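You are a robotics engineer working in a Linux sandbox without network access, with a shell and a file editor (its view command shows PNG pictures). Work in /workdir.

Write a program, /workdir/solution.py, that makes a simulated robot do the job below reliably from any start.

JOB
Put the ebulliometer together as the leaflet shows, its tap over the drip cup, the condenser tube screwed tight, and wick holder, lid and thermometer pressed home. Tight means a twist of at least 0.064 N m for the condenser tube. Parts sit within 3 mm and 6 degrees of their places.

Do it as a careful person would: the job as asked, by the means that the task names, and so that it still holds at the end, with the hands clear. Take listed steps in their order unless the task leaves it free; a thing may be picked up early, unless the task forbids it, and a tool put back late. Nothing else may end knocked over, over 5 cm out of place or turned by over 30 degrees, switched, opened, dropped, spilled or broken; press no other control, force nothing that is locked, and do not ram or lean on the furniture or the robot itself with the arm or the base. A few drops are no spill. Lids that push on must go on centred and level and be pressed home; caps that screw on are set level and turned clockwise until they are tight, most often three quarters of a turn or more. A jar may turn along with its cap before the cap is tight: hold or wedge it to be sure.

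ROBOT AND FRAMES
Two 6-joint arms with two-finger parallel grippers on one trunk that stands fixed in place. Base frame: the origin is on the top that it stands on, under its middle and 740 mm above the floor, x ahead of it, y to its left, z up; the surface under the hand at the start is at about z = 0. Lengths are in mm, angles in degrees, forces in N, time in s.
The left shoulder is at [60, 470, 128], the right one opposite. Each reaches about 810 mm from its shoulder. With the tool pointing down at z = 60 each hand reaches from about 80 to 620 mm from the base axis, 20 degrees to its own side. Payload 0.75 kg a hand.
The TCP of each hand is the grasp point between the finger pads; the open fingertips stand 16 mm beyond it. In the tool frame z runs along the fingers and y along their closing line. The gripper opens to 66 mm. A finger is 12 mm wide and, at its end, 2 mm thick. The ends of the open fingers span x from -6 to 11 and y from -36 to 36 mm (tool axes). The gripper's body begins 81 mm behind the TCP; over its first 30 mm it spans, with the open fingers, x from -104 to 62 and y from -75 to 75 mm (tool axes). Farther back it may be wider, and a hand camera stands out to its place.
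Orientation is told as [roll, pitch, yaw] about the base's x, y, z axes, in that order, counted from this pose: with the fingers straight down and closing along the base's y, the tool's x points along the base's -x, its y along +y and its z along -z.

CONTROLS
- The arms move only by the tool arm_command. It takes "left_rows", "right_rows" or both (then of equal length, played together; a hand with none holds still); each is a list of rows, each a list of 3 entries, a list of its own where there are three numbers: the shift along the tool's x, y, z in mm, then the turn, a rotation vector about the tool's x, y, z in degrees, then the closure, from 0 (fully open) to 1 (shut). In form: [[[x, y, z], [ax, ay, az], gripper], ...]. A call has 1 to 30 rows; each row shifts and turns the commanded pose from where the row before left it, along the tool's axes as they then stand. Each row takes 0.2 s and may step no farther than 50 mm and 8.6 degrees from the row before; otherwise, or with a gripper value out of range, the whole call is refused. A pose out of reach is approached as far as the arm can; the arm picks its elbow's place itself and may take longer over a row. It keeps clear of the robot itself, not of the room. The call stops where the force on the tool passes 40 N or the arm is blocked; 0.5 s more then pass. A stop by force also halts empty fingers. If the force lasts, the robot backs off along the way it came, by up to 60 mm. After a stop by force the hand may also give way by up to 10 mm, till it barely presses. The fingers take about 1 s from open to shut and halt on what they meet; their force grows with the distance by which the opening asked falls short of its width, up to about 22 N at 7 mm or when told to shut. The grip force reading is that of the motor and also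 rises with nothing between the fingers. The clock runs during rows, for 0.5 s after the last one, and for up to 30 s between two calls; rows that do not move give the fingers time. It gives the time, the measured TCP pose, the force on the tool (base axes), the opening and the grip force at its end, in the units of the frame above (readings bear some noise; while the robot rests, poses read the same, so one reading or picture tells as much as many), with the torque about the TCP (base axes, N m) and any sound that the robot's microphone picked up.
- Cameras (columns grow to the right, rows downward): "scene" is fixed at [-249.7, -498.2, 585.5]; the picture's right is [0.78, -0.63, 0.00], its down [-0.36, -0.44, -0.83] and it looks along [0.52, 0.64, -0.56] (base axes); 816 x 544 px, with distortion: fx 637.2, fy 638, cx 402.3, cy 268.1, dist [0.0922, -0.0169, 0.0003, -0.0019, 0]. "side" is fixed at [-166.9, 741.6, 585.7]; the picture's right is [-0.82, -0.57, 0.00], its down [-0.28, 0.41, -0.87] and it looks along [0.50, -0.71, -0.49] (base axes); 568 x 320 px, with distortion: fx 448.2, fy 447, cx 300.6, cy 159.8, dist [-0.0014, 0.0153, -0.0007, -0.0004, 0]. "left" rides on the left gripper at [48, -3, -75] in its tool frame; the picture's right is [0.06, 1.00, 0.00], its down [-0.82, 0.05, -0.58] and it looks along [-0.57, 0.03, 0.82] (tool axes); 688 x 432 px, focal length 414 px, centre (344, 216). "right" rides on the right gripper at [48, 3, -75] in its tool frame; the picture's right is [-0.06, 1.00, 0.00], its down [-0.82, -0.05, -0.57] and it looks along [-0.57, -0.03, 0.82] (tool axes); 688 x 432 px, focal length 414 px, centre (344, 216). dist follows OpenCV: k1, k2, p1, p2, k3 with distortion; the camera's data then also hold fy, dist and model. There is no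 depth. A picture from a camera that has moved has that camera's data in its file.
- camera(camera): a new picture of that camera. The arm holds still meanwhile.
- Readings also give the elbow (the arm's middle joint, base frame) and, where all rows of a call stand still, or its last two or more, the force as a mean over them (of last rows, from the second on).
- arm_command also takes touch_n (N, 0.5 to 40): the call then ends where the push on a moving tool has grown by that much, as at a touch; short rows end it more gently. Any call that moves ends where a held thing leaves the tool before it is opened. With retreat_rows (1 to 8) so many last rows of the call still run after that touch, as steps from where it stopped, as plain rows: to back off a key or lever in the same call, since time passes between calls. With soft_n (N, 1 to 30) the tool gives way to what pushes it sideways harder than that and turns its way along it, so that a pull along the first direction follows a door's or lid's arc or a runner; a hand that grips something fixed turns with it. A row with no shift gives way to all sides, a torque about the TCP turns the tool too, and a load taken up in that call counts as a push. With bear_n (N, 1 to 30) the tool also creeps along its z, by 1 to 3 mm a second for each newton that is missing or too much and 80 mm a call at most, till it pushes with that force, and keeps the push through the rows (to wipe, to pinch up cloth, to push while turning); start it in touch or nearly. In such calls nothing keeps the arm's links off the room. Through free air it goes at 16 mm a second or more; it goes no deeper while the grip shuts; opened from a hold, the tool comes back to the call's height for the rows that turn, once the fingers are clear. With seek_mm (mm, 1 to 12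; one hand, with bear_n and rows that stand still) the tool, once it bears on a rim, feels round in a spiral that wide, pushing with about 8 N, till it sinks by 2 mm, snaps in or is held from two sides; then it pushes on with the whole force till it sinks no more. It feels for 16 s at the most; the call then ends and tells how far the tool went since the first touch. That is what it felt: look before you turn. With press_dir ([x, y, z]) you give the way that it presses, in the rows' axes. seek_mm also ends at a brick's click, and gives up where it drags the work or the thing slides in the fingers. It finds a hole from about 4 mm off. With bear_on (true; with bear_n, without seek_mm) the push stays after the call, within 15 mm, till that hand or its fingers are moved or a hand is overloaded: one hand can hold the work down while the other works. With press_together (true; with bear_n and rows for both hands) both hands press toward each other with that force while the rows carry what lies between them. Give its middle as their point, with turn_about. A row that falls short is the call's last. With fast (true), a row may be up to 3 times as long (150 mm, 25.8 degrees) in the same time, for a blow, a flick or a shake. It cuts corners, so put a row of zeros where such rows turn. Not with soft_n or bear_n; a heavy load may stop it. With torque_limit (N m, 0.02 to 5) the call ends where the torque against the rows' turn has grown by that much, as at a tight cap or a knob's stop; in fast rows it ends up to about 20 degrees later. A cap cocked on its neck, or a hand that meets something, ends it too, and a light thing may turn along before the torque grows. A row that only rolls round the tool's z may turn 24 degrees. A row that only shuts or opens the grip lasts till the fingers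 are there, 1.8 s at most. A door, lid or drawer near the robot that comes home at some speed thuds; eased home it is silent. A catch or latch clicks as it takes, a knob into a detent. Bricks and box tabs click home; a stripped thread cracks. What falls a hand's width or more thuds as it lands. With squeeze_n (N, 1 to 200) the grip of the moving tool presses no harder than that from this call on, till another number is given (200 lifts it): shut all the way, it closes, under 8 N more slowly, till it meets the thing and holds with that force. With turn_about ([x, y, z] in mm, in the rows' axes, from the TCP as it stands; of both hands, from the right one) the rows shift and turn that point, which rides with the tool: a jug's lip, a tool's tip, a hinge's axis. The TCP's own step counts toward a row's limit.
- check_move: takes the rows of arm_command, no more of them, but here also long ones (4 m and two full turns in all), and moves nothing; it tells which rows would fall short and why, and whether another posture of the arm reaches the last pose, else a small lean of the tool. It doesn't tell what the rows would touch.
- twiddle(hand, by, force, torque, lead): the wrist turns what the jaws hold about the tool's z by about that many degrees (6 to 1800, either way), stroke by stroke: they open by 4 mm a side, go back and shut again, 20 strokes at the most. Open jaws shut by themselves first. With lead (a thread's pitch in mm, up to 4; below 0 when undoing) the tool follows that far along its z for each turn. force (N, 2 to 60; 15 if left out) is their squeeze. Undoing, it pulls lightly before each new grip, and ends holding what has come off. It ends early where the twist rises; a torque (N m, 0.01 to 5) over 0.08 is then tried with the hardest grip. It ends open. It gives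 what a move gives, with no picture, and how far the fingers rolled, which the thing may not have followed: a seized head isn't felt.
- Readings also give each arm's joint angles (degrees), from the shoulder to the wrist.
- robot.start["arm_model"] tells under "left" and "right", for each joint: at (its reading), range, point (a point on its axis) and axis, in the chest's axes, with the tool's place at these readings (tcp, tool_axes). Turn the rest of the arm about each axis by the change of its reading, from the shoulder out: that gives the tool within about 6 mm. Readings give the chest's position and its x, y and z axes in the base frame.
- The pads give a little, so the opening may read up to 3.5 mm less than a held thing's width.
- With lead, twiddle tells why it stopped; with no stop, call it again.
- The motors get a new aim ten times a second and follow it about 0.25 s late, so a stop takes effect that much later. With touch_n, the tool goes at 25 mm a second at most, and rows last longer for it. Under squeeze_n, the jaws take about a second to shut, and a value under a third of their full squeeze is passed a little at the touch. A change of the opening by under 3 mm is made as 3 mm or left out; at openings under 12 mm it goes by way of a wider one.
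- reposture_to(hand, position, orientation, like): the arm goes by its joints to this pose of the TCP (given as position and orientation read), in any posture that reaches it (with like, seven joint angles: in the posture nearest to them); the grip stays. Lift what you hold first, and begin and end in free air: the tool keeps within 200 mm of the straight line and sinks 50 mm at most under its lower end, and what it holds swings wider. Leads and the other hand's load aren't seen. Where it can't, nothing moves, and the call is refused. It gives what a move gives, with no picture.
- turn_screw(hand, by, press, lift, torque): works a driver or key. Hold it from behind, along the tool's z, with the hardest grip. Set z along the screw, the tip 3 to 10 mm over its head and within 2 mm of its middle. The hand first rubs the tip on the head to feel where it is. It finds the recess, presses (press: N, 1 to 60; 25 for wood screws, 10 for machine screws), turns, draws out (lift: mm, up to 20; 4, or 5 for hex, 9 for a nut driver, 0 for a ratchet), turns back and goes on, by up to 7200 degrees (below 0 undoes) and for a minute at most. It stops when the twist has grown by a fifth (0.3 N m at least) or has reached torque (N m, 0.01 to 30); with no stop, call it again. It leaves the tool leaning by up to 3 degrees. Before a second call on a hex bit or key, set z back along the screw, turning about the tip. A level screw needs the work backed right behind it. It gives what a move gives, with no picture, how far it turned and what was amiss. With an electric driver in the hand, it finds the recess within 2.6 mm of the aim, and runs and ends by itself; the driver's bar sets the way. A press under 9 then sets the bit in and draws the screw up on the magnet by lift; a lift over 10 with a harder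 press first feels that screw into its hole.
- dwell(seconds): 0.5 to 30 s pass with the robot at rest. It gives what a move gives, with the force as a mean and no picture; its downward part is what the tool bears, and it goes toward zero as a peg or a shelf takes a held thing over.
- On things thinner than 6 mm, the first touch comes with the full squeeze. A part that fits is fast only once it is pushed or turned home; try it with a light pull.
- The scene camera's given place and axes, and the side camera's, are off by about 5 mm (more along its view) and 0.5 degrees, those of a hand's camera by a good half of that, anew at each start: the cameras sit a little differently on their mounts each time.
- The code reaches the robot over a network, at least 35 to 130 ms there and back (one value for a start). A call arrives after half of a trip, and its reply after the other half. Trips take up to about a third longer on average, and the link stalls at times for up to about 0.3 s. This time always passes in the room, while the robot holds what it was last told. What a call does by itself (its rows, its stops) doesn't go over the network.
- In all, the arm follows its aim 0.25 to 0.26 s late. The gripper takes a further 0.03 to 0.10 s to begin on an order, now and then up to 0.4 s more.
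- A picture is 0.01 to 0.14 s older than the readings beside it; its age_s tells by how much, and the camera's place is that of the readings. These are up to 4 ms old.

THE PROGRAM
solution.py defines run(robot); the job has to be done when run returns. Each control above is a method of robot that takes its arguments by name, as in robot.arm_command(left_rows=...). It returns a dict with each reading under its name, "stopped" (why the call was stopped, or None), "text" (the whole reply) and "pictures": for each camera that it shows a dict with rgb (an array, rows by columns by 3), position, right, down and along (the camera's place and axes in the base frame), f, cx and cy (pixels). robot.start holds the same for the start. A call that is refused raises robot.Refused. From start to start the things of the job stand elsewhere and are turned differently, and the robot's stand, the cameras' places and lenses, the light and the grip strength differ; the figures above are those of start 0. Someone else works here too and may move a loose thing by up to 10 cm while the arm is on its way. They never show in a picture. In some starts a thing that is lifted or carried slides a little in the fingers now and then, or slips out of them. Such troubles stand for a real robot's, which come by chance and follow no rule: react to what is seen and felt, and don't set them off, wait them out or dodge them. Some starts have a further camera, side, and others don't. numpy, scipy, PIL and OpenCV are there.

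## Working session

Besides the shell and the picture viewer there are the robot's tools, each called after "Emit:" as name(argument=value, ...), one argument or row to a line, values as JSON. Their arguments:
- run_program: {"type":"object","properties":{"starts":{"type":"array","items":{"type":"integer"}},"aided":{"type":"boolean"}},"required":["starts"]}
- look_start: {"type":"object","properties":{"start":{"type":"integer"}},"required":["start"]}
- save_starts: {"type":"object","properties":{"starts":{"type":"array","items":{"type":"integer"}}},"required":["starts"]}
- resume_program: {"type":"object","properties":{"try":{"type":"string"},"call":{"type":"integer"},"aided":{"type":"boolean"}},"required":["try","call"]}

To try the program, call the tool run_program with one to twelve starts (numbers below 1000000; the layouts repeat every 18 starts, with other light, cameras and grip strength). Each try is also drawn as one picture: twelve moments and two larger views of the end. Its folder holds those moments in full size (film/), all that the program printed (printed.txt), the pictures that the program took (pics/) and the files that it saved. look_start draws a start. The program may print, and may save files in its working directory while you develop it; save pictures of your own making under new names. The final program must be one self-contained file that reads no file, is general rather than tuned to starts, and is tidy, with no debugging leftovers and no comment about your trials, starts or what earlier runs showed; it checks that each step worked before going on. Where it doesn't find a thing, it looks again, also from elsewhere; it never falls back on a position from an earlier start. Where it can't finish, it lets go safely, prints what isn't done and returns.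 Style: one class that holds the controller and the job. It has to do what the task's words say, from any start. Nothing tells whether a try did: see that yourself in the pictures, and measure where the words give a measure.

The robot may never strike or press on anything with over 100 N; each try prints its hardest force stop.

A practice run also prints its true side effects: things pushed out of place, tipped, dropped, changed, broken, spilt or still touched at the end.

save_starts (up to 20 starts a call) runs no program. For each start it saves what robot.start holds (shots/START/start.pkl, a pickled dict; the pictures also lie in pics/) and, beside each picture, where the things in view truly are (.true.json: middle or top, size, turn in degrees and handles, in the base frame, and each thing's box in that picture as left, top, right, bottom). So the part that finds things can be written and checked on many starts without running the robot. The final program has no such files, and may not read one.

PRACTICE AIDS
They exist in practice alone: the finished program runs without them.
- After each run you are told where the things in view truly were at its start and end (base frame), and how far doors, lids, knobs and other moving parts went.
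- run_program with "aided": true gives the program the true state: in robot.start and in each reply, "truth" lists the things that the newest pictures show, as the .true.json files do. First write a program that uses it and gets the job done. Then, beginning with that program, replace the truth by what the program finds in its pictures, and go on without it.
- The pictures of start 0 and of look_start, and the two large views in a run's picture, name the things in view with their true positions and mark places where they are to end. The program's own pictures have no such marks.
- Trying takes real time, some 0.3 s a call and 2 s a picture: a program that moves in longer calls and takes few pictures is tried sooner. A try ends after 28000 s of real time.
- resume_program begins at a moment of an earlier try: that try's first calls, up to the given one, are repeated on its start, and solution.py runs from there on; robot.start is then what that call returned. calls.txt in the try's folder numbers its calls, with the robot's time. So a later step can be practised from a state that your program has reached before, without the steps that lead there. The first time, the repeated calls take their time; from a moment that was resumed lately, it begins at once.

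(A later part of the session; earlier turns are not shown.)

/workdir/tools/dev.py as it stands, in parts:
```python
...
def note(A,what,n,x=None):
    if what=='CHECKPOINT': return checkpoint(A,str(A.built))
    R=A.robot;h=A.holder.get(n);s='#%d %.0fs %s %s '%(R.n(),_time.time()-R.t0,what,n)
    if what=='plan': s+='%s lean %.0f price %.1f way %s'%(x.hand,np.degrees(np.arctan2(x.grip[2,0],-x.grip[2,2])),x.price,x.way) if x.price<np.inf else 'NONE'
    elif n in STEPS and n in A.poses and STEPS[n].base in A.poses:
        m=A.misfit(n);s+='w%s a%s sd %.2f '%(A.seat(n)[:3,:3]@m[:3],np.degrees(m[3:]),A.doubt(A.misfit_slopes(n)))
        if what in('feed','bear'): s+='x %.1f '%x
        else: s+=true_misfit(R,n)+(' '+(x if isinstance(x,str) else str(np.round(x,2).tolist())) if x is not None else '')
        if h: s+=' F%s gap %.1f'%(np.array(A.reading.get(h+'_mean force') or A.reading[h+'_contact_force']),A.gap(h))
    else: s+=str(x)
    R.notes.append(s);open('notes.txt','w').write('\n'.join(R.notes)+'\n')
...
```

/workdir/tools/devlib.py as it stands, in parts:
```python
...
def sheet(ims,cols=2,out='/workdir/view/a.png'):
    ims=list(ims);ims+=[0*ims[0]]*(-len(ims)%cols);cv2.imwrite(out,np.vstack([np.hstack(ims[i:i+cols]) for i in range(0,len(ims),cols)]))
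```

Emit:
run_program(
  starts=[100,101,102,103,104,105,106,107,108,109,110,111],
  aided=false,
)

```text
start 100: the program ran to its end; ended at 958 s after 609 calls; force stops 0; side effects: none; picture: runs/024_start100/film.png
truly, at the start (base frame, mm): ebulliometer foot middle [209.0, -12.0, 13.0], turned -78.0 degrees; spirit lamp middle [139.0, -154.0, 17.0], turned -45.0 degrees; slotted chimney middle [206.0, 252.0, 38.0], turned -92.0 degrees; copper boiler middle [361.0, 270.0, 47.0], turned 107.0 degrees; cooling jacket middle [296.0, -211.0, 31.0], turned -161.0 degrees; drip cup middle [397.0, 169.0, 19.0], turned -96.0 degrees; wick holder middle [405.0, -125.0, 38.0], turned -101.0 degrees; condenser tube middle [393.0, -189.0, 74.0], turned -101.0 degrees; jacket lid middle [346.0, -35.0, 7.0], turned -87.0 degrees; thermometer middle [381.0, -252.0, 105.0], turned -101.0 degrees; thermometer holder middle [393.0, -189.0, 17.0], turned -101.0 degrees; ebulliometer leaflet middle [565.0, 62.0, 133.0], turned -94.0 degrees
truly, at the end (base frame, mm): ebulliometer foot middle [209.0, -12.0, 13.0], turned -78.0 degrees; spirit lamp middle [229.0, -8.0, 32.0], turned -112.0 degrees; slotted chimney middle [229.0, -8.0, 53.0], turned -80.0 degrees; copper boiler middle [213.0, -12.0, 119.0], turned -77.0 degrees; cooling jacket middle [227.0, 5.0, 204.0], turned -51.0 degrees; drip cup middle [168.0, -21.0, 34.0], turned 158.0 degrees; wick holder middle [229.0, -8.0, 53.0], turned 75.0 degrees; condenser tube middle [227.0, 4.0, 199.0], turned 43.0 degrees; jacket lid middle [227.0, 5.0, 234.0], turned -55.0 degrees; thermometer middle [235.0, -27.0, 236.0], turned -76.0 degrees
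Trying again: the thermometer does not show where it was.
The ebulliometer is assembled.

start 101: the program ran to its end; ended at 952 s after 600 calls; force stops 0; side effects: none; picture: runs/024_start101/film.png
truly, at the start (base frame, mm): ebulliometer foot middle [345.0, 61.0, 13.0], turned -177.0 degrees; spirit lamp middle [426.0, 327.0, 17.0], turned 154.0 degrees; slotted chimney middle [187.0, 166.0, 38.0], turned -133.0 degrees; copper boiler middle [349.0, 279.0, 47.0], turned -172.0 degrees; cooling jacket middle [199.0, -37.0, 31.0], turned 147.0 degrees; drip cup middle [257.0, 287.0, 19.0], turned -86.0 degrees; wick holder middle [447.0, -102.0, 38.0], turned -108.0 degrees; condenser tube middle [427.0, -164.0, 74.0], turned -108.0 degrees; jacket lid middle [128.0, -145.0, 7.0], turned -25.0 degrees; thermometer middle [407.0, -226.0, 105.0], turned -108.0 degrees; thermometer holder middle [427.0, -164.0, 17.0], turned -108.0 degrees; ebulliometer leaflet middle [626.0, 197.0, 133.0], turned -82.0 degrees
truly, at the end (base frame, mm): ebulliometer foot middle [345.0, 61.0, 13.0], turned -177.0 degrees; spirit lamp middle [346.0, 42.0, 32.0], turned -144.0 degrees; slotted chimney middle [346.0, 41.0, 53.0], turned -176.0 degrees; copper boiler middle [345.0, 59.0, 119.0], turned -176.0 degrees; cooling jacket middle [358.0, 44.0, 204.0], turned 113.0 degrees; drip cup middle [342.0, 102.0, 34.0], turned 126.0 degrees; wick holder middle [346.0, 42.0, 53.0], turned 1.0 degrees; condenser tube middle [359.0, 43.0, 199.0], turned -63.0 degrees; jacket lid middle [358.0, 44.0, 234.0], turned -91.0 degrees; thermometer middle [326.0, 41.0, 236.0], turned -61.0 degrees
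Trying again: the left arm was stopped: stopped in row 2 (left hand): the held thing left the tool; the commanded pose is now the measured one.
The ebulliometer is assembled.

start 102: the program ran to its end; ended at 843 s after 564 calls; force stops 0; side effects: none; picture: runs/024_start102/film.png
truly, at the start (base frame, mm): ebulliometer foot middle [200.0, -97.0, 13.0], turned 67.0 degrees; spirit lamp middle [416.0, -88.0, 17.0], turned 21.0 degrees; slotted chimney middle [468.0, 84.0, 38.0], turned -94.0 degrees; copper boiler middle [381.0, 231.0, 47.0], turned -132.0 degrees; cooling jacket middle [332.0, 59.0, 31.0], turned -29.0 degrees; drip cup middle [268.0, 110.0, 19.0], turned 2.0 degrees; wick holder middle [280.0, -265.0, 38.0], turned -70.0 degrees; condenser tube middle [302.0, -327.0, 74.0], turned -70.0 degrees; jacket lid middle [462.0, -179.0, 7.0], turned 124.0 degrees; thermometer middle [324.0, -388.0, 105.0], turned -70.0 degrees; thermometer holder middle [302.0, -327.0, 17.0], turned -70.0 degrees; ebulliometer leaflet middle [634.0, -69.0, 133.0], turned -85.0 degrees
truly, at the end (base frame, mm): ebulliometer foot middle [200.0, -97.0, 13.0], turned 67.0 degrees; spirit lamp middle [181.0, -90.0, 32.0], turned -31.0 degrees; slotted chimney middle [182.0, -88.0, 53.0], turned 66.0 degrees; copper boiler middle [199.0, -96.0, 119.0], turned 68.0 degrees; cooling jacket middle [178.0, -102.0, 204.0], turned -34.0 degrees; drip cup middle [239.0, -115.0, 34.0], turned -67.0 degrees; wick holder middle [181.0, -90.0, 53.0], turned 109.0 degrees; condenser tube middle [178.0, -101.0, 199.0], turned 99.0 degrees; jacket lid middle [178.0, -102.0, 234.0], turned -121.0 degrees; thermometer middle [190.0, -73.0, 236.0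], turned 98.0 degrees; thermometer holder middle [303.0, -328.0, 17.0], turned -70.0 degrees
The ebulliometer is assembled.

start 103: the program ran to its end; ended at 834 s after 572 calls; force stops 0; side effects: none; picture: runs/024_start103/film.png
truly, at the start (base frame, mm): ebulliometer foot middle [182.0, -122.0, 13.0], turned 73.0 degrees; spirit lamp middle [163.0, 40.0, 17.0], turned -149.0 degrees; slotted chimney middle [214.0, 261.0, 38.0], turned 157.0 degrees; copper boiler middle [374.0, 17.0, 47.0], turned -165.0 degrees; cooling jacket middle [227.0, -448.0, 31.0], turned 134.0 degrees; drip cup middle [458.0, 177.0, 19.0], turned 153.0 degrees; wick holder middle [384.0, -194.0, 38.0], turned -106.0 degrees; condenser tube middle [366.0, -257.0, 74.0], turned -106.0 degrees; jacket lid middle [288.0, 6.0, 7.0], turned -109.0 degrees; thermometer middle [348.0, -319.0, 105.0], turned -106.0 degrees; thermometer holder middle [366.0, -257.0, 17.0], turned -106.0 degrees; ebulliometer leaflet middle [632.0, -149.0, 133.0], turned -100.0 degrees
truly, at the end (base frame, mm): ebulliometer foot middle [182.0, -122.0, 13.0], turned 73.0 degrees; spirit lamp middle [163.0, -115.0, 32.0], turned -66.0 degrees; slotted chimney middle [163.0, -116.0, 53.0], turned 72.0 degrees; copper boiler middle [180.0, -122.0, 119.0], turned 72.0 degrees; cooling jacket middle [160.0, -129.0, 204.0], turned 133.0 degrees; drip cup middle [221.0, -135.0, 34.0], turned 73.0 degrees; wick holder middle [163.0, -115.0, 53.0], turned 89.0 degrees; condenser tube middle [159.0, -129.0, 199.0], turned 58.0 degrees; jacket lid middle [160.0, -129.0, 234.0], turned -129.0 degrees; thermometer middle [169.0, -98.0, 236.0], turned -77.0 degrees; thermometer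 holder middle [365.0, -258.0, 17.0], turned -106.0 degrees
The ebulliometer is assembled.

start 104: the program ran to its end; ended at 963 s after 649 calls; force stops 0; side effects: none; picture: runs/024_start104/film.png
truly, at the start (base frame, mm): ebulliometer foot middle [267.0, -84.0, 13.0], turned -179.0 degrees; spirit lamp middle [184.0, 40.0, 17.0], turned -154.0 degrees; slotted chimney middle [107.0, 211.0, 38.0], turned -150.0 degrees; copper boiler middle [332.0, 178.0, 47.0], turned -139.0 degrees; cooling jacket middle [116.0, -231.0, 31.0], turned 41.0 degrees; drip cup middle [441.0, 178.0, 19.0], turned 105.0 degrees; wick holder middle [418.0, -213.0, 38.0], turned -116.0 degrees; condenser tube middle [390.0, -272.0, 74.0], turned -116.0 degrees; jacket lid middle [273.0, -267.0, 7.0], turned 78.0 degrees; thermometer middle [361.0, -330.0, 105.0], turned -116.0 degrees; thermometer holder middle [390.0, -272.0, 17.0], turned -116.0 degrees; ebulliometer leaflet middle [644.0, 12.0, 133.0], turned -85.0 degrees
truly, at the end (base frame, mm): ebulliometer foot middle [267.0, -84.0, 13.0], turned -179.0 degrees; spirit lamp middle [266.0, -103.0, 32.0], turned -142.0 degrees; slotted chimney middle [267.0, -103.0, 53.0], turned 180.0 degrees; copper boiler middle [267.0, -84.0, 119.0], turned -178.0 degrees; cooling jacket middle [281.0, -100.0, 204.0], turned 136.0 degrees; drip cup middle [266.0, -43.0, 34.0], turned 105.0 degrees; wick holder middle [266.0, -103.0, 53.0], turned 64.0 degrees; condenser tube middle [280.0, -101.0, 199.0], turned -58.0 degrees; jacket lid middle [281.0, -100.0, 234.0], turned 179.0 degrees; thermometer middle [248.0, -101.0, 236.0], turned -57.0 degrees; thermometer holder middle [388.0, -275.0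, 17.0], turned -116.0 degrees
Trying again: the fingers do not hold the lamp.
Trying again: the jacket or its seat does not show.
The ebulliometer is assembled.

start 105: the program ran to its end; ended at 866 s after 576 calls; force stops 0; side effects: none; picture: runs/024_start105/film.png
truly, at the start (base frame, mm): ebulliometer foot middle [358.0, -147.0, 13.0], turned 0.0 degrees; spirit lamp middle [157.0, 59.0, 17.0], turned -128.0 degrees; slotted chimney middle [228.0, 247.0, 38.0], turned -159.0 degrees; copper boiler middle [436.0, 9.0, 47.0], turned -153.0 degrees; cooling jacket middle [233.0, -517.0, 31.0], turned 46.0 degrees; drip cup middle [375.0, 132.0, 19.0], turned 62.0 degrees; wick holder middle [451.0, -293.0, 38.0], turned -104.0 degrees; condenser tube middle [435.0, -356.0, 74.0], turned -104.0 degrees; jacket lid middle [166.0, -289.0, 7.0], turned 10.0 degrees; thermometer middle [419.0, -419.0, 105.0], turned -104.0 degrees; thermometer holder middle [435.0, -356.0, 17.0], turned -104.0 degrees
truly, at the end (base frame, mm): ebulliometer foot middle [358.0, -147.0, 13.0], turned 0.0 degrees; spirit lamp middle [359.0, -126.0, 32.0], turned -98.0 degrees; slotted chimney middle [359.0, -126.0, 53.0], turned -1.0 degrees; copper boiler middle [358.0, -143.0, 119.0], turned -2.0 degrees; cooling jacket middle [346.0, -125.0, 204.0], turned -158.0 degrees; drip cup middle [360.0, -189.0, 34.0], turned 19.0 degrees; condenser tube middle [346.0, -125.0, 199.0], turned -62.0 degrees; jacket lid middle [346.0, -125.0, 234.0], turned 84.0 degrees; thermometer middle [378.0, -126.0, 236.0], turned 44.0 degrees; thermometer holder middle [434.0, -357.0, 17.0], turned -104.0 degrees
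The ebulliometer is assembled.

start 106: the program ran to its end; ended at 960 s after 602 calls; force stops 0; side effects: none; picture: runs/024_start106/film.png
truly, at the start (base frame, mm): ebulliometer foot middle [246.0, 17.0, 13.0], turned 140.0 degrees; spirit lamp middle [243.0, 333.0, 17.0], turned 70.0 degrees; slotted chimney middle [443.0, 21.0, 38.0], turned -106.0 degrees; copper boiler middle [425.0, 167.0, 47.0], turned 138.0 degrees; cooling jacket middle [222.0, -149.0, 31.0], turned 41.0 degrees; drip cup middle [232.0, 197.0, 19.0], turned 26.0 degrees; wick holder middle [344.0, -287.0, 38.0], turned -66.0 degrees; condenser tube middle [370.0, -346.0, 74.0], turned -66.0 degrees; jacket lid middle [365.0, -192.0, 7.0], turned -150.0 degrees; thermometer middle [396.0, -406.0, 105.0], turned -66.0 degrees; thermometer holder middle [370.0, -346.0, 17.0], turned -66.0 degrees; ebulliometer leaflet middle [608.0, 23.0, 133.0], turned -91.0 degrees
truly, at the end (base frame, mm): ebulliometer foot middle [246.0, 17.0, 13.0], turned 140.0 degrees; spirit lamp middle [233.0, 2.0, 32.0], turned -174.0 degrees; slotted chimney middle [233.0, 2.0, 53.0], turned 140.0 degrees; copper boiler middle [244.0, 16.0, 119.0], turned 140.0 degrees; cooling jacket middle [244.0, -4.0, 204.0], turned -43.0 degrees; drip cup middle [273.0, 48.0, 34.0], turned -132.0 degrees; wick holder middle [233.0, 2.0, 53.0], turned 111.0 degrees; condenser tube middle [243.0, -5.0, 199.0], turned 95.0 degrees; jacket lid middle [244.0, -4.0, 234.0], turned -49.0 degrees; thermometer middle [219.0, 14.0, 236.0], turned 97.0 degrees; thermometer holder middle [369.0, -346.0, 17.0], turned -66.0 degrees
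Trying again: the cup does not show where it was.
The ebulliometer is assembled.

start 107: the program ran to its end; ended at 1096 s after 717 calls; force stops 2, the hardest at 47 N; side effects: none; picture: runs/024_start107/film.png
truly, at the start (base frame, mm): ebulliometer foot middle [345.0, 58.0, 13.0], turned -179.0 degrees; spirit lamp middle [516.0, 288.0, 17.0], turned 105.0 degrees; slotted chimney middle [20.0, 203.0, 38.0], turned 121.0 degrees; copper boiler middle [301.0, 392.0, 47.0], turned 104.0 degrees; cooling jacket middle [108.0, 155.0, 31.0], turned -140.0 degrees; drip cup middle [385.0, 210.0, 19.0], turned 15.0 degrees; wick holder middle [394.0, -73.0, 38.0], turned -101.0 degrees; condenser tube middle [382.0, -137.0, 74.0], turned -101.0 degrees; jacket lid middle [135.0, -144.0, 7.0], turned -117.0 degrees; thermometer middle [370.0, -201.0, 105.0], turned -101.0 degrees; thermometer holder middle [382.0, -137.0, 17.0], turned -101.0 degrees; ebulliometer leaflet middle [569.0, -10.0, 133.0], turned -95.0 degrees
truly, at the end (base frame, mm): ebulliometer foot middle [345.0, 58.0, 13.0], turned -179.0 degrees; spirit lamp middle [347.0, 38.0, 32.0], turned 70.0 degrees; slotted chimney middle [346.0, 39.0, 53.0], turned -178.0 degrees; copper boiler middle [345.0, 55.0, 119.0], turned -179.0 degrees; cooling jacket middle [359.0, 38.0, 204.0], turned -60.0 degrees; drip cup middle [344.0, 99.0, 34.0], turned 36.0 degrees; wick holder middle [347.0, 38.0, 53.0], turned -45.0 degrees; condenser tube middle [359.0, 38.0, 199.0], turned -43.0 degrees; jacket lid middle [359.0, 38.0, 234.0], turned -69.0 degrees; thermometer middle [326.0, 37.0, 236.0], turned -49.0 degrees
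Trying again: the thermometer does not show in its seat.
The ebulliometer is assembled.

start 108: the program ran to its end; ended at 852 s after 558 calls; force stops 0; side effects: none; picture: runs/024_start108/film.png
truly, at the start (base frame, mm): ebulliometer foot middle [296.0, 75.0, 13.0], turned -175.0 degrees; spirit lamp middle [57.0, 181.0, 17.0], turned 129.0 degrees; slotted chimney middle [184.0, 220.0, 38.0], turned 87.0 degrees; copper boiler middle [430.0, 406.0, 47.0], turned 84.0 degrees; cooling jacket middle [424.0, -185.0, 31.0], turned 99.0 degrees; drip cup middle [170.0, 126.0, 19.0], turned -131.0 degrees; wick holder middle [297.0, -74.0, 38.0], turned -87.0 degrees; condenser tube middle [300.0, -139.0, 74.0], turned -87.0 degrees; jacket lid middle [150.0, -221.0, 7.0], turned -138.0 degrees; thermometer middle [304.0, -204.0, 105.0], turned -87.0 degrees; ebulliometer leaflet middle [518.0, 74.0, 133.0], turned -87.0 degrees; thermometer holder middle [300.0, -139.0, 17.0], turned -87.0 degrees
truly, at the end (base frame, mm): ebulliometer foot middle [296.0, 75.0, 13.0], turned -175.0 degrees; spirit lamp middle [298.0, 54.0, 32.0], turned -58.0 degrees; slotted chimney middle [297.0, 55.0, 53.0], turned -175.0 degrees; copper boiler middle [297.0, 73.0, 119.0], turned -174.0 degrees; cooling jacket middle [311.0, 58.0, 204.0], turned 76.0 degrees; drip cup middle [293.0, 116.0, 34.0], turned -118.0 degrees; wick holder middle [298.0, 54.0, 53.0], turned -160.0 degrees; condenser tube middle [311.0, 58.0, 199.0], turned 22.0 degrees; jacket lid middle [311.0, 58.0, 234.0], turned -49.0 degrees; thermometer middle [279.0, 54.0, 236.0], turned 36.0 degrees
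The ebulliometer is assembled.

start 109: the program ran to its end; ended at 868 s after 570 calls; force stops 0; side effects: none; picture: runs/024_start109/film.png
truly, at the start (base frame, mm): ebulliometer foot middle [266.0, -19.0, 13.0], turned -29.0 degrees; spirit lamp middle [238.0, 314.0, 17.0], turned -177.0 degrees; slotted chimney middle [199.0, 225.0, 38.0], turned 56.0 degrees; copper boiler middle [352.0, 179.0, 47.0], turned -91.0 degrees; cooling jacket middle [101.0, -90.0, 31.0], turned -5.0 degrees; drip cup middle [443.0, 99.0, 19.0], turned -134.0 degrees; wick holder middle [377.0, -225.0, 38.0], turned -85.0 degrees; condenser tube middle [383.0, -289.0, 74.0], turned -85.0 degrees; jacket lid middle [426.0, -133.0, 7.0], turned -74.0 degrees; thermometer middle [389.0, -354.0, 105.0], turned -85.0 degrees; ebulliometer leaflet middle [598.0, 13.0, 133.0], turned -94.0 degrees; thermometer holder middle [383.0, -289.0, 17.0], turned -85.0 degrees
truly, at the end (base frame, mm): ebulliometer foot middle [266.0, -19.0, 13.0], turned -29.0 degrees; spirit lamp middle [277.0, -1.0, 32.0], turned -95.0 degrees; slotted chimney middle [276.0, -1.0, 53.0], turned -31.0 degrees; copper boiler middle [267.0, -17.0, 119.0], turned -28.0 degrees; cooling jacket middle [264.0, 5.0, 204.0], turned -38.0 degrees; drip cup middle [245.0, -57.0, 34.0], turned -157.0 degrees; wick holder middle [277.0, -1.0, 53.0], turned -29.0 degrees; condenser tube middle [264.0, 4.0, 199.0], turned 62.0 degrees; jacket lid middle [264.0, 5.0, 234.0], turned -95.0 degrees; thermometer middle [291.0, -11.0, 236.0], turned 0.0 degrees; thermometer holder middle [382.0, -289.0, 17.0], turned -85.0 degrees
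Trying again: the boiler does not show where it was.
The ebulliometer is assembled.

start 110: the program ran to its end; ended at 895 s after 564 calls; force stops 0; side effects: none; picture: runs/024_start110/film.png
truly, at the start (base frame, mm): ebulliometer foot middle [268.0, 20.0, 13.0], turned 107.0 degrees; spirit lamp middle [69.0, 301.0, 17.0], turned 177.0 degrees; slotted chimney middle [422.0, 172.0, 38.0], turned -158.0 degrees; copper boiler middle [287.0, 284.0, 47.0], turned 26.0 degrees; cooling jacket middle [360.0, -239.0, 31.0], turned 179.0 degrees; drip cup middle [54.0, 71.0, 19.0], turned -73.0 degrees; wick holder middle [269.0, -177.0, 38.0], turned -80.0 degrees; condenser tube middle [280.0, -241.0, 74.0], turned -80.0 degrees; jacket lid middle [59.0, -190.0, 7.0], turned -15.0 degrees; thermometer middle [292.0, -305.0, 105.0], turned -80.0 degrees; thermometer holder middle [280.0, -241.0, 17.0], turned -80.0 degrees; ebulliometer leaflet middle [584.0, -80.0, 133.0], turned -91.0 degrees
truly, at the end (base frame, mm): ebulliometer foot middle [268.0, 19.0, 13.0], turned 107.0 degrees; spirit lamp middle [250.0, 12.0, 32.0], turned 7.0 degrees; slotted chimney middle [249.0, 15.0, 53.0], turned 108.0 degrees; copper boiler middle [266.0, 19.0, 119.0], turned 108.0 degrees; cooling jacket middle [255.0, 2.0, 204.0], turned -50.0 degrees; drip cup middle [309.0, 31.0, 34.0], turned -36.0 degrees; wick holder middle [250.0, 12.0, 53.0], turned -28.0 degrees; condenser tube middle [254.0, 2.0, 199.0], turned 64.0 degrees; jacket lid middle [255.0, 2.0, 234.0], turned -127.0 degrees; thermometer middle [245.0, 32.0, 236.0], turned 48.0 degrees; thermometer holder middle [280.0, -242.0, 17.0], turned -80.0 degrees
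Trying again: the chimney does not show where it was.
The ebulliometer is assembled.

start 111: the program ran to its end; ended at 897 s after 593 calls; force stops 0; side effects: none; picture: runs/024_start111/film.png
truly, at the start (base frame, mm): ebulliometer foot middle [86.0, -221.0, 13.0], turned 31.0 degrees; spirit lamp middle [399.0, 134.0, 17.0], turned 35.0 degrees; slotted chimney middle [267.0, 260.0, 38.0], turned -65.0 degrees; copper boiler middle [284.0, 170.0, 47.0], turned 87.0 degrees; cooling jacket middle [398.0, -199.0, 31.0], turned 82.0 degrees; drip cup middle [39.0, 80.0, 19.0], turned 114.0 degrees; wick holder middle [289.0, -172.0, 38.0], turned -94.0 degrees; condenser tube middle [285.0, -237.0, 74.0], turned -94.0 degrees; jacket lid middle [199.0, -60.0, 7.0], turned 53.0 degrees; thermometer middle [281.0, -302.0, 105.0], turned -94.0 degrees; ebulliometer leaflet middle [551.0, 31.0, 133.0], turned -92.0 degrees; thermometer holder middle [285.0, -237.0, 17.0], turned -94.0 degrees
truly, at the end (base frame, mm): ebulliometer foot middle [86.0, -221.0, 13.0], turned 31.0 degrees; spirit lamp middle [75.0, -203.0, 32.0], turned 5.0 degrees; slotted chimney middle [76.0, -202.0, 53.0], turned 31.0 degrees; copper boiler middle [84.0, -218.0, 119.0], turned 30.0 degrees; cooling jacket middle [64.0, -209.0, 204.0], turned -164.0 degrees; drip cup middle [107.0, -258.0, 34.0], turned 167.0 degrees; condenser tube middle [64.0, -210.0, 199.0], turned 105.0 degrees; jacket lid middle [64.0, -209.0, 234.0], turned 80.0 degrees; thermometer middle [92.0, -193.0, 236.0], turned -60.0 degrees; thermometer holder middle [285.0, -241.0, 17.0], turned -94.0 degrees
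Trying again: the fingers do not hold the jacket.
The ebulliometer is assembled.
```

```bash
cd /workdir && ls runs/024_start107 && ls runs/024_start107/film | head -20 && cat runs/024_start107/printed.txt && grep -n -i -E "stop|snap|thud|crack" runs/024_start107/calls.txt | head -20; head -5 runs/024_start107/calls.txt; cat tools/final.py
```

```text
calls.txt
film
film.png
pics
printed.txt
solution.py
00_0s.png
01_42s.png
02_79s.png
03_130s.png
04_184s.png
05_259s.png
06_360s.png
07_497s.png
08_693s.png
09_813s.png
10_977s.png
11_1096s.png
Trying again: the thermometer does not show in its seat.
The ebulliometer is assembled.
1 1.8 s arm_command
2 4.3 s arm_command
3 6.7 s arm_command
4 11.3 s arm_command
5 11.3 s camera
# final.py run... : last true pose of each part against its seat on its base / against the foot
import sys,pickle,glob
exec(open('tools/core.py').read())
for d in sorted(sum((glob.glob('runs/%03d_*'%int(a)) for a in sys.argv[1:]),[]),key=lambda s:(s[:9],int(s.split('start')[1]))):
    L=pickle.load(open(d+'/log.pkl','rb'));T={};T0={}
    for k,x,r in L:
        for t in r.get('truth') or []:
            if t['name'] in TN: T[TN[t['name']]]=t;T0.setdefault(TN[t['name']],t)
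    N={'foot':tpose(T['foot'])};out=[]
    for n,s in STEPS.items():
        N[n]=N[s.base]@s.seat;a=(tpose(T[n])-tpose(T[s.base])@s.seat)[:3,3];b=(tpose(T[n])-N[n])[:3,3]
        out.append('%s %.1f/%.1f'%(n[:2],norm(a),norm(b))+(' t%d'%T[n]['tilt'] if T[n]['tilt']>1 else '')+('' if SHAPES[n].round else ' y%d'%((T[n]['yaw']-T['foot']['yaw']+180)%360-180)))
    print(d[5:].replace('start',''),' '.join(out),'rack %.0f'%norm(np.subtract(T['rack']['centre'],T0['rack']['centre'])))
```

View /workdir/runs/024_start107/film.png

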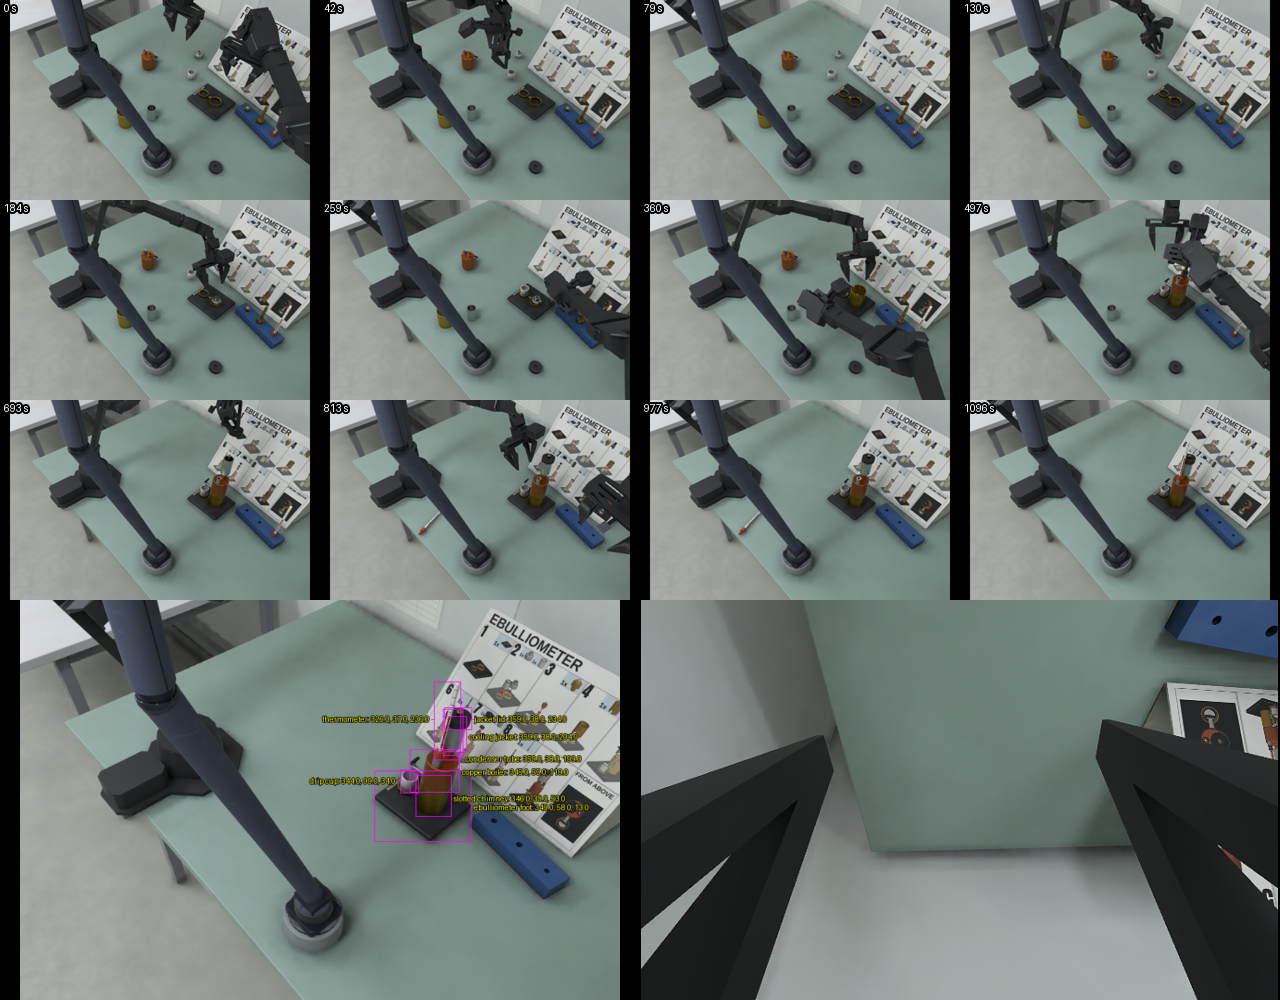

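```bash
cd /workdir && awk '$2>690 && $2<830' runs/024_start107/calls.txt | tr '\n' ';'; echo; ls runs/024_start107/pics | grep png | tail -75 | tr '\n' ' '; cat exp/full.py | head -80
```

```text
468 692.5 s arm_command;469 693.7 s arm_command;470 693.7 s camera;471 697.7 s arm_command;472 697.8 s camera;473 699.4 s arm_command;474 699.5 s camera;475 702.9 s arm_command;476 704.1 s arm_command;477 704.1 s camera;478 706.5 s arm_command;479 706.5 s camera;480 708.8 s arm_command;481 708.9 s camera;482 710.9 s arm_command;483 711.0 s camera;484 711.8 s arm_command;485 712.6 s arm_command;486 713.4 s arm_command;487 714.1 s arm_command;488 714.9 s arm_command;489 715.6 s arm_command;490 716.4 s arm_command;491 717.1 s arm_command;492 717.9 s arm_command;493 718.6 s arm_command;494 719.8 s arm_command;495 719.8 s camera;496 721.1 s arm_command;497 722.3 s arm_command;498 722.4 s camera;499 723.6 s arm_command;500 724.8 s arm_command;501 726.8 s arm_command;502 728.8 s arm_command;503 729.7 s arm_command;504 729.8 s camera;505 733.6 s arm_command;506 736.9 s arm_command;507 738.6 s arm_command;508 738.6 s camera;509 739.8 s arm_command;510 740.5 s arm_command;511 741.3 s arm_command;512 742.4 s arm_command;513 742.4 s camera;514 743.9 s arm_command;515 745.8 s arm_command;516 747.0 s arm_command;517 752.3 s arm_command;518 754.1 s arm_command;519 754.1 s camera;520 758.3 s arm_command;521 758.3 s camera;522 760.1 s arm_command;523 760.1 s camera;524 761.9 s arm_command;525 765.0 s arm_command;526 767.6 s arm_command;527 767.6 s camera;528 769.7 s arm_command;529 769.7 s camera;530 772.0 s arm_command;531 772.1 s camera;532 773.8 s arm_command;533 773.8 s camera;534 774.8 s arm_command;535 775.7 s arm_command;536 776.5 s arm_command;537 777.3 s arm_command;538 778.4 s arm_command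;539 779.2 s arm_command;540 780.4 s arm_command;541 780.5 s camera;542 781.8 s arm_command;543 783.0 s arm_command;544 784.2 s arm_command;545 785.3 s arm_command;546 786.5 s arm_command;547 787.6 s arm_command;548 788.8 s arm_command;549 788.9 s camera;550 790.2 s arm_command;551 791.4 s arm_command;552 792.8 s arm_command;553 794.7 s arm_command;554 796.1 s arm_command;555 796.1 s camera;556 800.3 s arm_command;557 801.4 s arm_command;558 801.5 s camera;559 804.1 s arm_command;560 804.1 s camera;561 806.1 s arm_command;562 806.1 s camera;563 808.7 s arm_command;564 808.8 s camera;565 810.0 s arm_command;566 812.5 s arm_command;567 815.1 s arm_command;568 816.2 s arm_command;569 818.9 s arm_command;570 820.1 s arm_command;571 820.3 s camera;572 822.0 s arm_command;573 825.5 s arm_command;574 825.6 s camera;
518_right.png 520_right.png 523_right.png 525_right.png 527_right.png 529_right.png 541_right.png 544_right.png 551_right.png 555_right.png 560_right.png 566_right.png 568_left.png 570_left.png 574_left.png 577_left.png 579_left.png 581_left.png 589_left.png 597_left.png 603_left.png 606_left.png 608_left.png 610_left.png 612_left.png 620_left.png 623_left.png 626_left.png 630_right.png 633_right.png 637_left.png 639_left.png 641_left.png 643_left.png 645_left.png 647_left.png 649_left.png 651_left.png 653_left.png 655_left.png 657_left.png 659_left.png 663_right.png 665_right.png 667_right.png 669_right.png 671_right.png 673_right.png 675_right.png 677_right.png 679_right.png 681_right.png 683_right.png 687_left.png 693_left.png 701_left.png 703_right.png 705_right.png 708_right.png 710_right.png 712_right.png 714_right.png 727_right.png 731_right.png 737_right.png 742_left.png 744_left.png 748_right.png 753_right.png 755_left.png 757_left.png 759_left.png 761_left.png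 763_left.png 768_left.png def experiment(A,R):
    s=A.survey
    def survey(): s();R.notes.clear();R.notes.append('#0 survey '+' '.join('%s %.0f'%(n[:4],norm((tpose(R.truth[n])-A.poses[n])[:3,3])) for n in A.poses if n in R.truth));A.drawing=2;A.lost and print('lost',A.lost);checkpoint(A,'survey')
    A.survey=survey;A.assemble()
```

```bash
cd /workdir && cat > tools/sheet2.py <<'E'
# sheet2.py run t0 t1 : contact sheet of the pictures of an unaided run between two times
import sys,glob,cv2,numpy as np
d=sys.argv[1];t0,t1=map(float,sys.argv[2:4])
cams=[(int(l.split()[0]),float(l.split()[1])) for l in open(d+'/calls.txt') if 'camera' in l]
P=sorted(glob.glob(d+'/pics/*.png'));P=[p for p in P if not p.split('/')[-1].startswith('000')]
print(len(cams),len(P))
sel=[(c,t,p) for (c,t),p in zip(cams[::-1],P[::-1]) if t0<=t<=t1][::-1]
ims=[]
for c,t,p in sel:
    im=cv2.imread(p);im=cv2.resize(im,(516,324),interpolation=cv2.INTER_AREA);cv2.putText(im,'%d %.0fs %s'%(c,t,p.split('/')[-1]),(4,16),0,0.55,(0,0,255),2);ims.append(im)
while len(ims)%3: ims.append(ims[0]*0)
cv2.imwrite('view/sheet.png',np.vstack([np.hstack(ims[i:i+3]) for i in range(0,len(ims),3)]))
E
python3 tools/sheet2.py runs/024_start107 753 807
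```

```text
190 190
```

View /workdir/view/sheet.png

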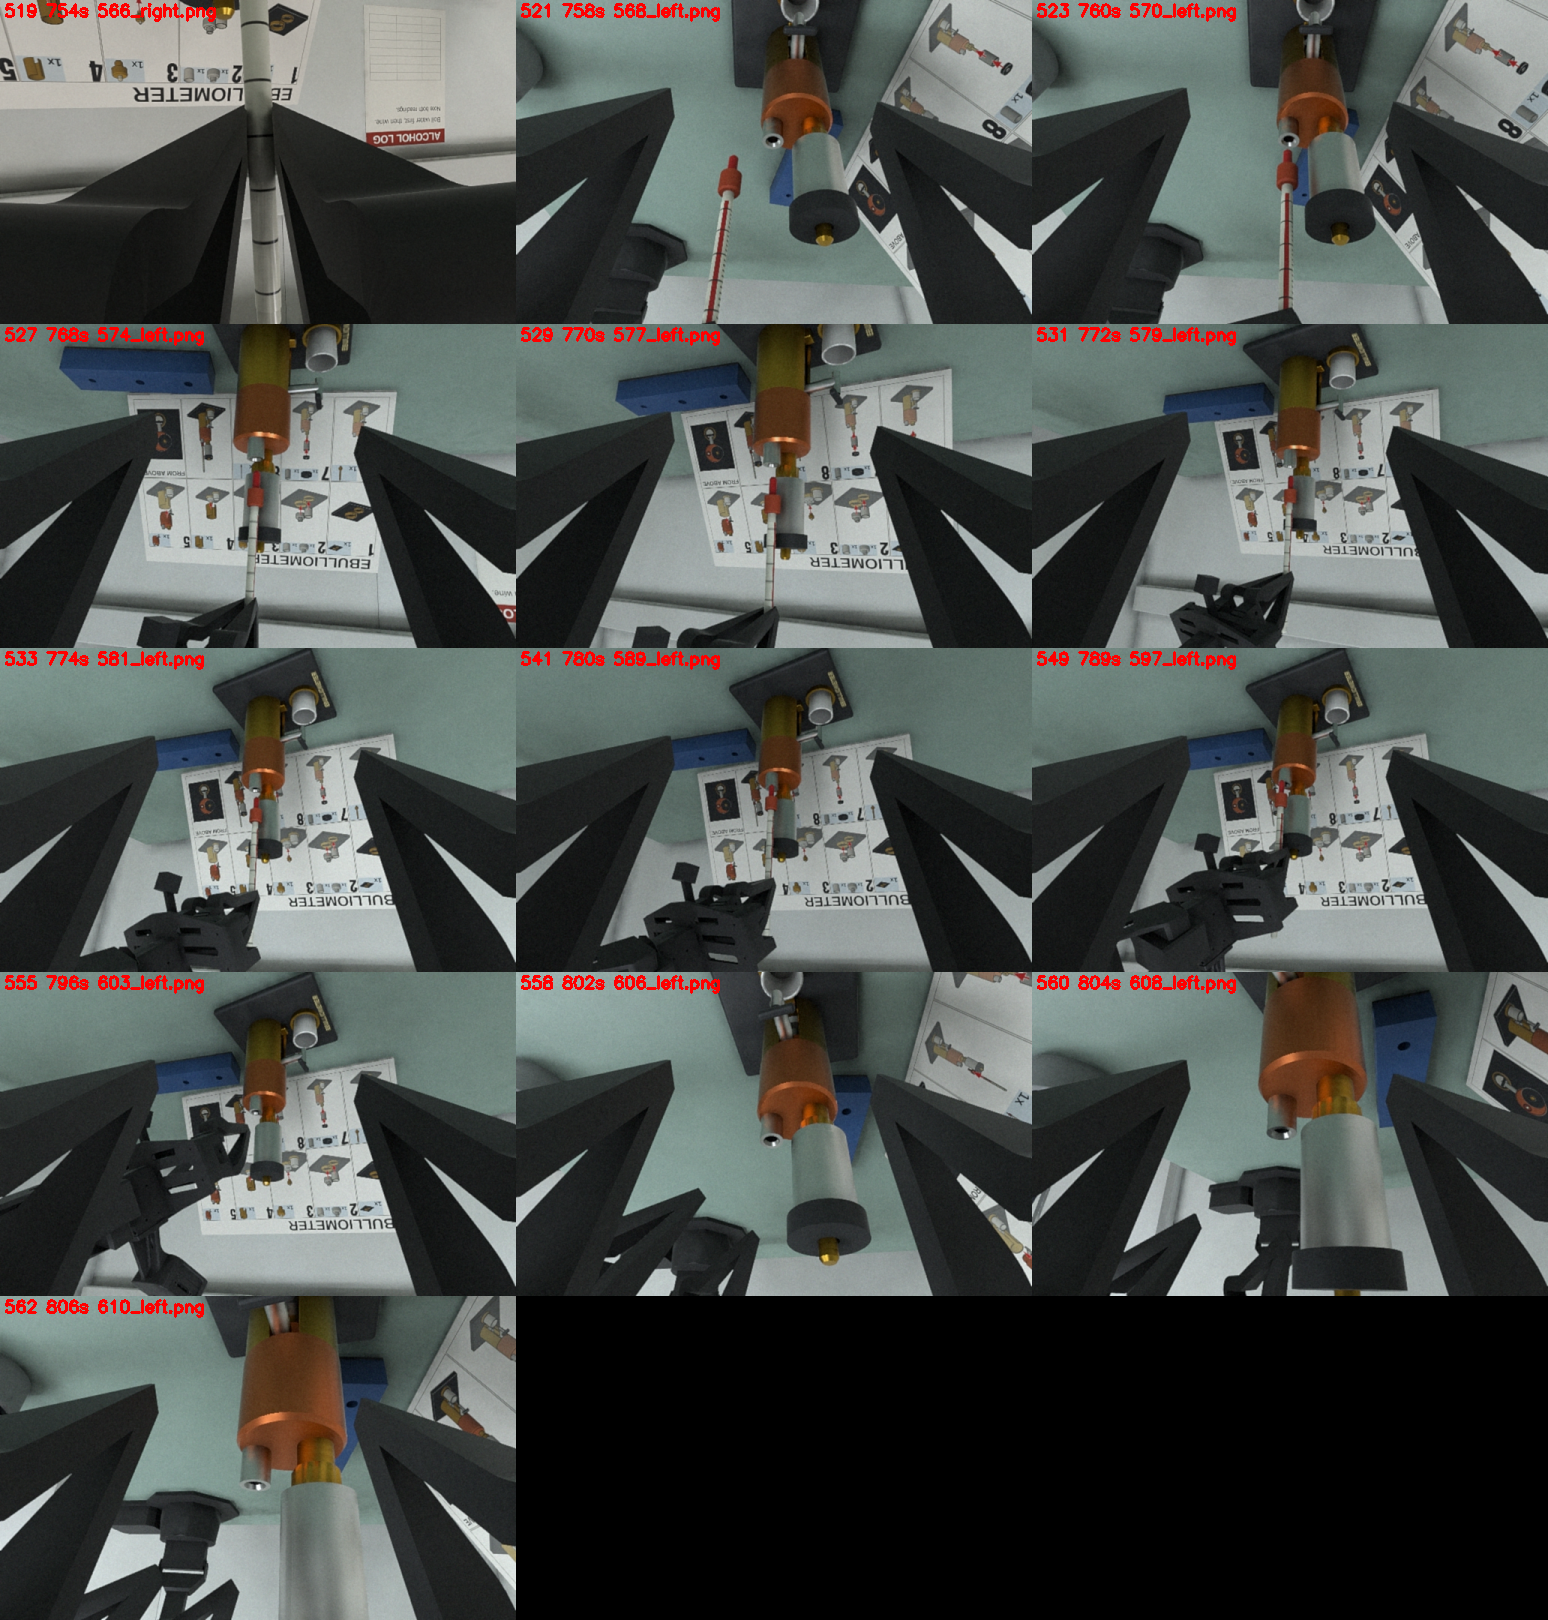

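```bash
cd /workdir && python3 - <<'E'
import cv2,numpy as np
ims=[]
for n,(x,y) in [('568',(320,200)),('570',(345,200)),('574',(340,200)),('577',(340,200)),('579',(340,200)),('581',(340,200)),('589',(340,200)),('597',(340,200))]:
    im=cv2.imread('runs/024_start107/pics/%s_left.png'%n)[y-60:y+60,x-50:x+50]
    im=cv2.resize(im,None,fx=4,fy=4,interpolation=cv2.INTER_CUBIC);cv2.putText(im,n,(4,20),0,0.7,(0,0,255),2);ims.append(im)
cv2.imwrite('view/sheet.png',np.vstack([np.hstack(ims[:4]),np.hstack(ims[4:])]))
E
cp solution.py view/solution_024.py; rm -rf view/src_ctx7; cp -r src view/src_ctx7; cat build.sh; ls exp tools; cat tools/core.py | head -40; cat tools/notes.py
```

```text
#!/bin/bash
# build.sh [experiment file]
cd /workdir
if [ -n "$1" ]; then cat src/[a-y]_*.py tools/devlib.py tools/dev.py "$1" > solution.py; else
python3 - <<'PY'
import glob,re
s=''.join(open(f).read() for f in sorted(glob.glob('src/[a-z]_*.py')))
s=s.replace('    def note(self, *words):\n        pass\n','')
s=re.sub(r'\n *self\.note\(.*','',s)
s=re.sub(r'\n{4,}','\n\n\n',s)
open('solution.py','w').write(s.rstrip()+'\n')
PY
fi
python3 -m py_compile solution.py
exp:
base.py
base2.py
drops.py
e1.py
e2.py
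e3.py
e4.py
faults.py
full.py
full2.py
slips.py
stale.py

tools:
armfit.py
ba.py
ba2.py
close.py
conf.py
core.py
crop.py
dev.py
devlib.py
dimfit.py
dims.json
dropset.py
ed.py
final.py
kin.py
layouts.py
leaf.py
low.py
mkset.py
moves.py
moves2.py
notes.py
ov.py
ovm.py
parts.py
plot.py
rect.py
refit.py
sheet.py
sheet2.py
stiff.py
sv.py
t1.py
t10.py
t11.py
t2.py
t3.py
t4.py
t5.py
t5b.py
t6.py
t7.py
t8.py
t9.py
tight.py
trace.py
truth.py
vis.py
whole.py
zoom.py
import sys,pickle,time,glob;sys.path.insert(0,'/workdir/tools')
from truth import truth,NAMES
exec(compile(''.join(open(f).read() for f in sorted(glob.glob('/workdir/src/[a-y]_*.py'))),'/workdir/view/built.py','exec'))
open('/workdir/view/built.py','w').write(''.join(open(f).read() for f in sorted(glob.glob('/workdir/src/[a-y]_*.py'))))
np.set_printoptions(precision=2,suppress=True,linewidth=200)
exec(open('/workdir/tools/devlib.py').read())
def loadlog(run):
    if not run.startswith('runs/'): run=sorted(glob.glob('/workdir/runs/%03d_*'%int(run.split(':')[0])+(('start'+run.split(':')[1]) if ':' in run else '')))[0]
    L=pickle.load(open(run+'/log.pkl','rb'))
    for k,a,r in L[1:]:
        for p in (r.get('pictures') or {}).values(): p['rgb']=cv2.imdecode(p['rgb'],1)
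    return L
class End(BaseException): pass
class Replay:
    Refused=type('Refused',(Exception,),{})
    def __init__(s,L,stop=None): s.L=L;s.start=L[0][2];s.i=0;s.stop=stop or len(L)-1;s.truth={}
    def __getattr__(s,k):
        def call(**a):
            if s.i>=s.stop: raise End
            s.i+=1;kk,aa,r=s.L[s.i]
            if kk!=k: print('DIVERGED at',s.i,k,kk);raise End
            for t in r.get('truth') or []:
                if t['name'] in TN: s.truth[TN[t['name']]]=t
            return r
        return call
def survey_views(L,n=18):
    A=Assembler(SimpleNamespace(start=L[0][2]));V=[];T={}
    for k,a,r in L[1:]:
        if k=='camera':
            V.append(A.add_view(r['pictures'][a['camera']],a['camera']));T.update({TN[t['name']]:tpose(t) for t in r.get('truth') or [] if t['name'] in TN})
            if len(V)==n: break
        elif 'left_position' in r: A.reading=r
    return A,V,T
import re,sys,glob
a=sys.argv[1].split(':');d=sorted(glob.glob('/workdir/runs/%03d_*'%int(a[0])+('start'+a[1] if len(a)>1 else '')))[0]
keep=sys.argv[2].split(',') if len(sys.argv)>2 else [];lo,hi=(int(x) for x in (sys.argv[3:5] or (0,9999)))
for l in open(d+'/notes.txt'):
    if not l.strip() or not lo<=int(l.split()[0][1:])<=hi: continue
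    if ' view ' in l:
        w=[a+' '+b for a,b in re.findall(r'(\w+) (\d\.\d\d/\d+)',l) if a in keep or 'all' in keep]
        if w: print(' '.join(l.split()[:3]+w))
    elif 'nofeed' not in keep or not(' feed ' in l or ' bear ' in l): print(l.rstrip())
```

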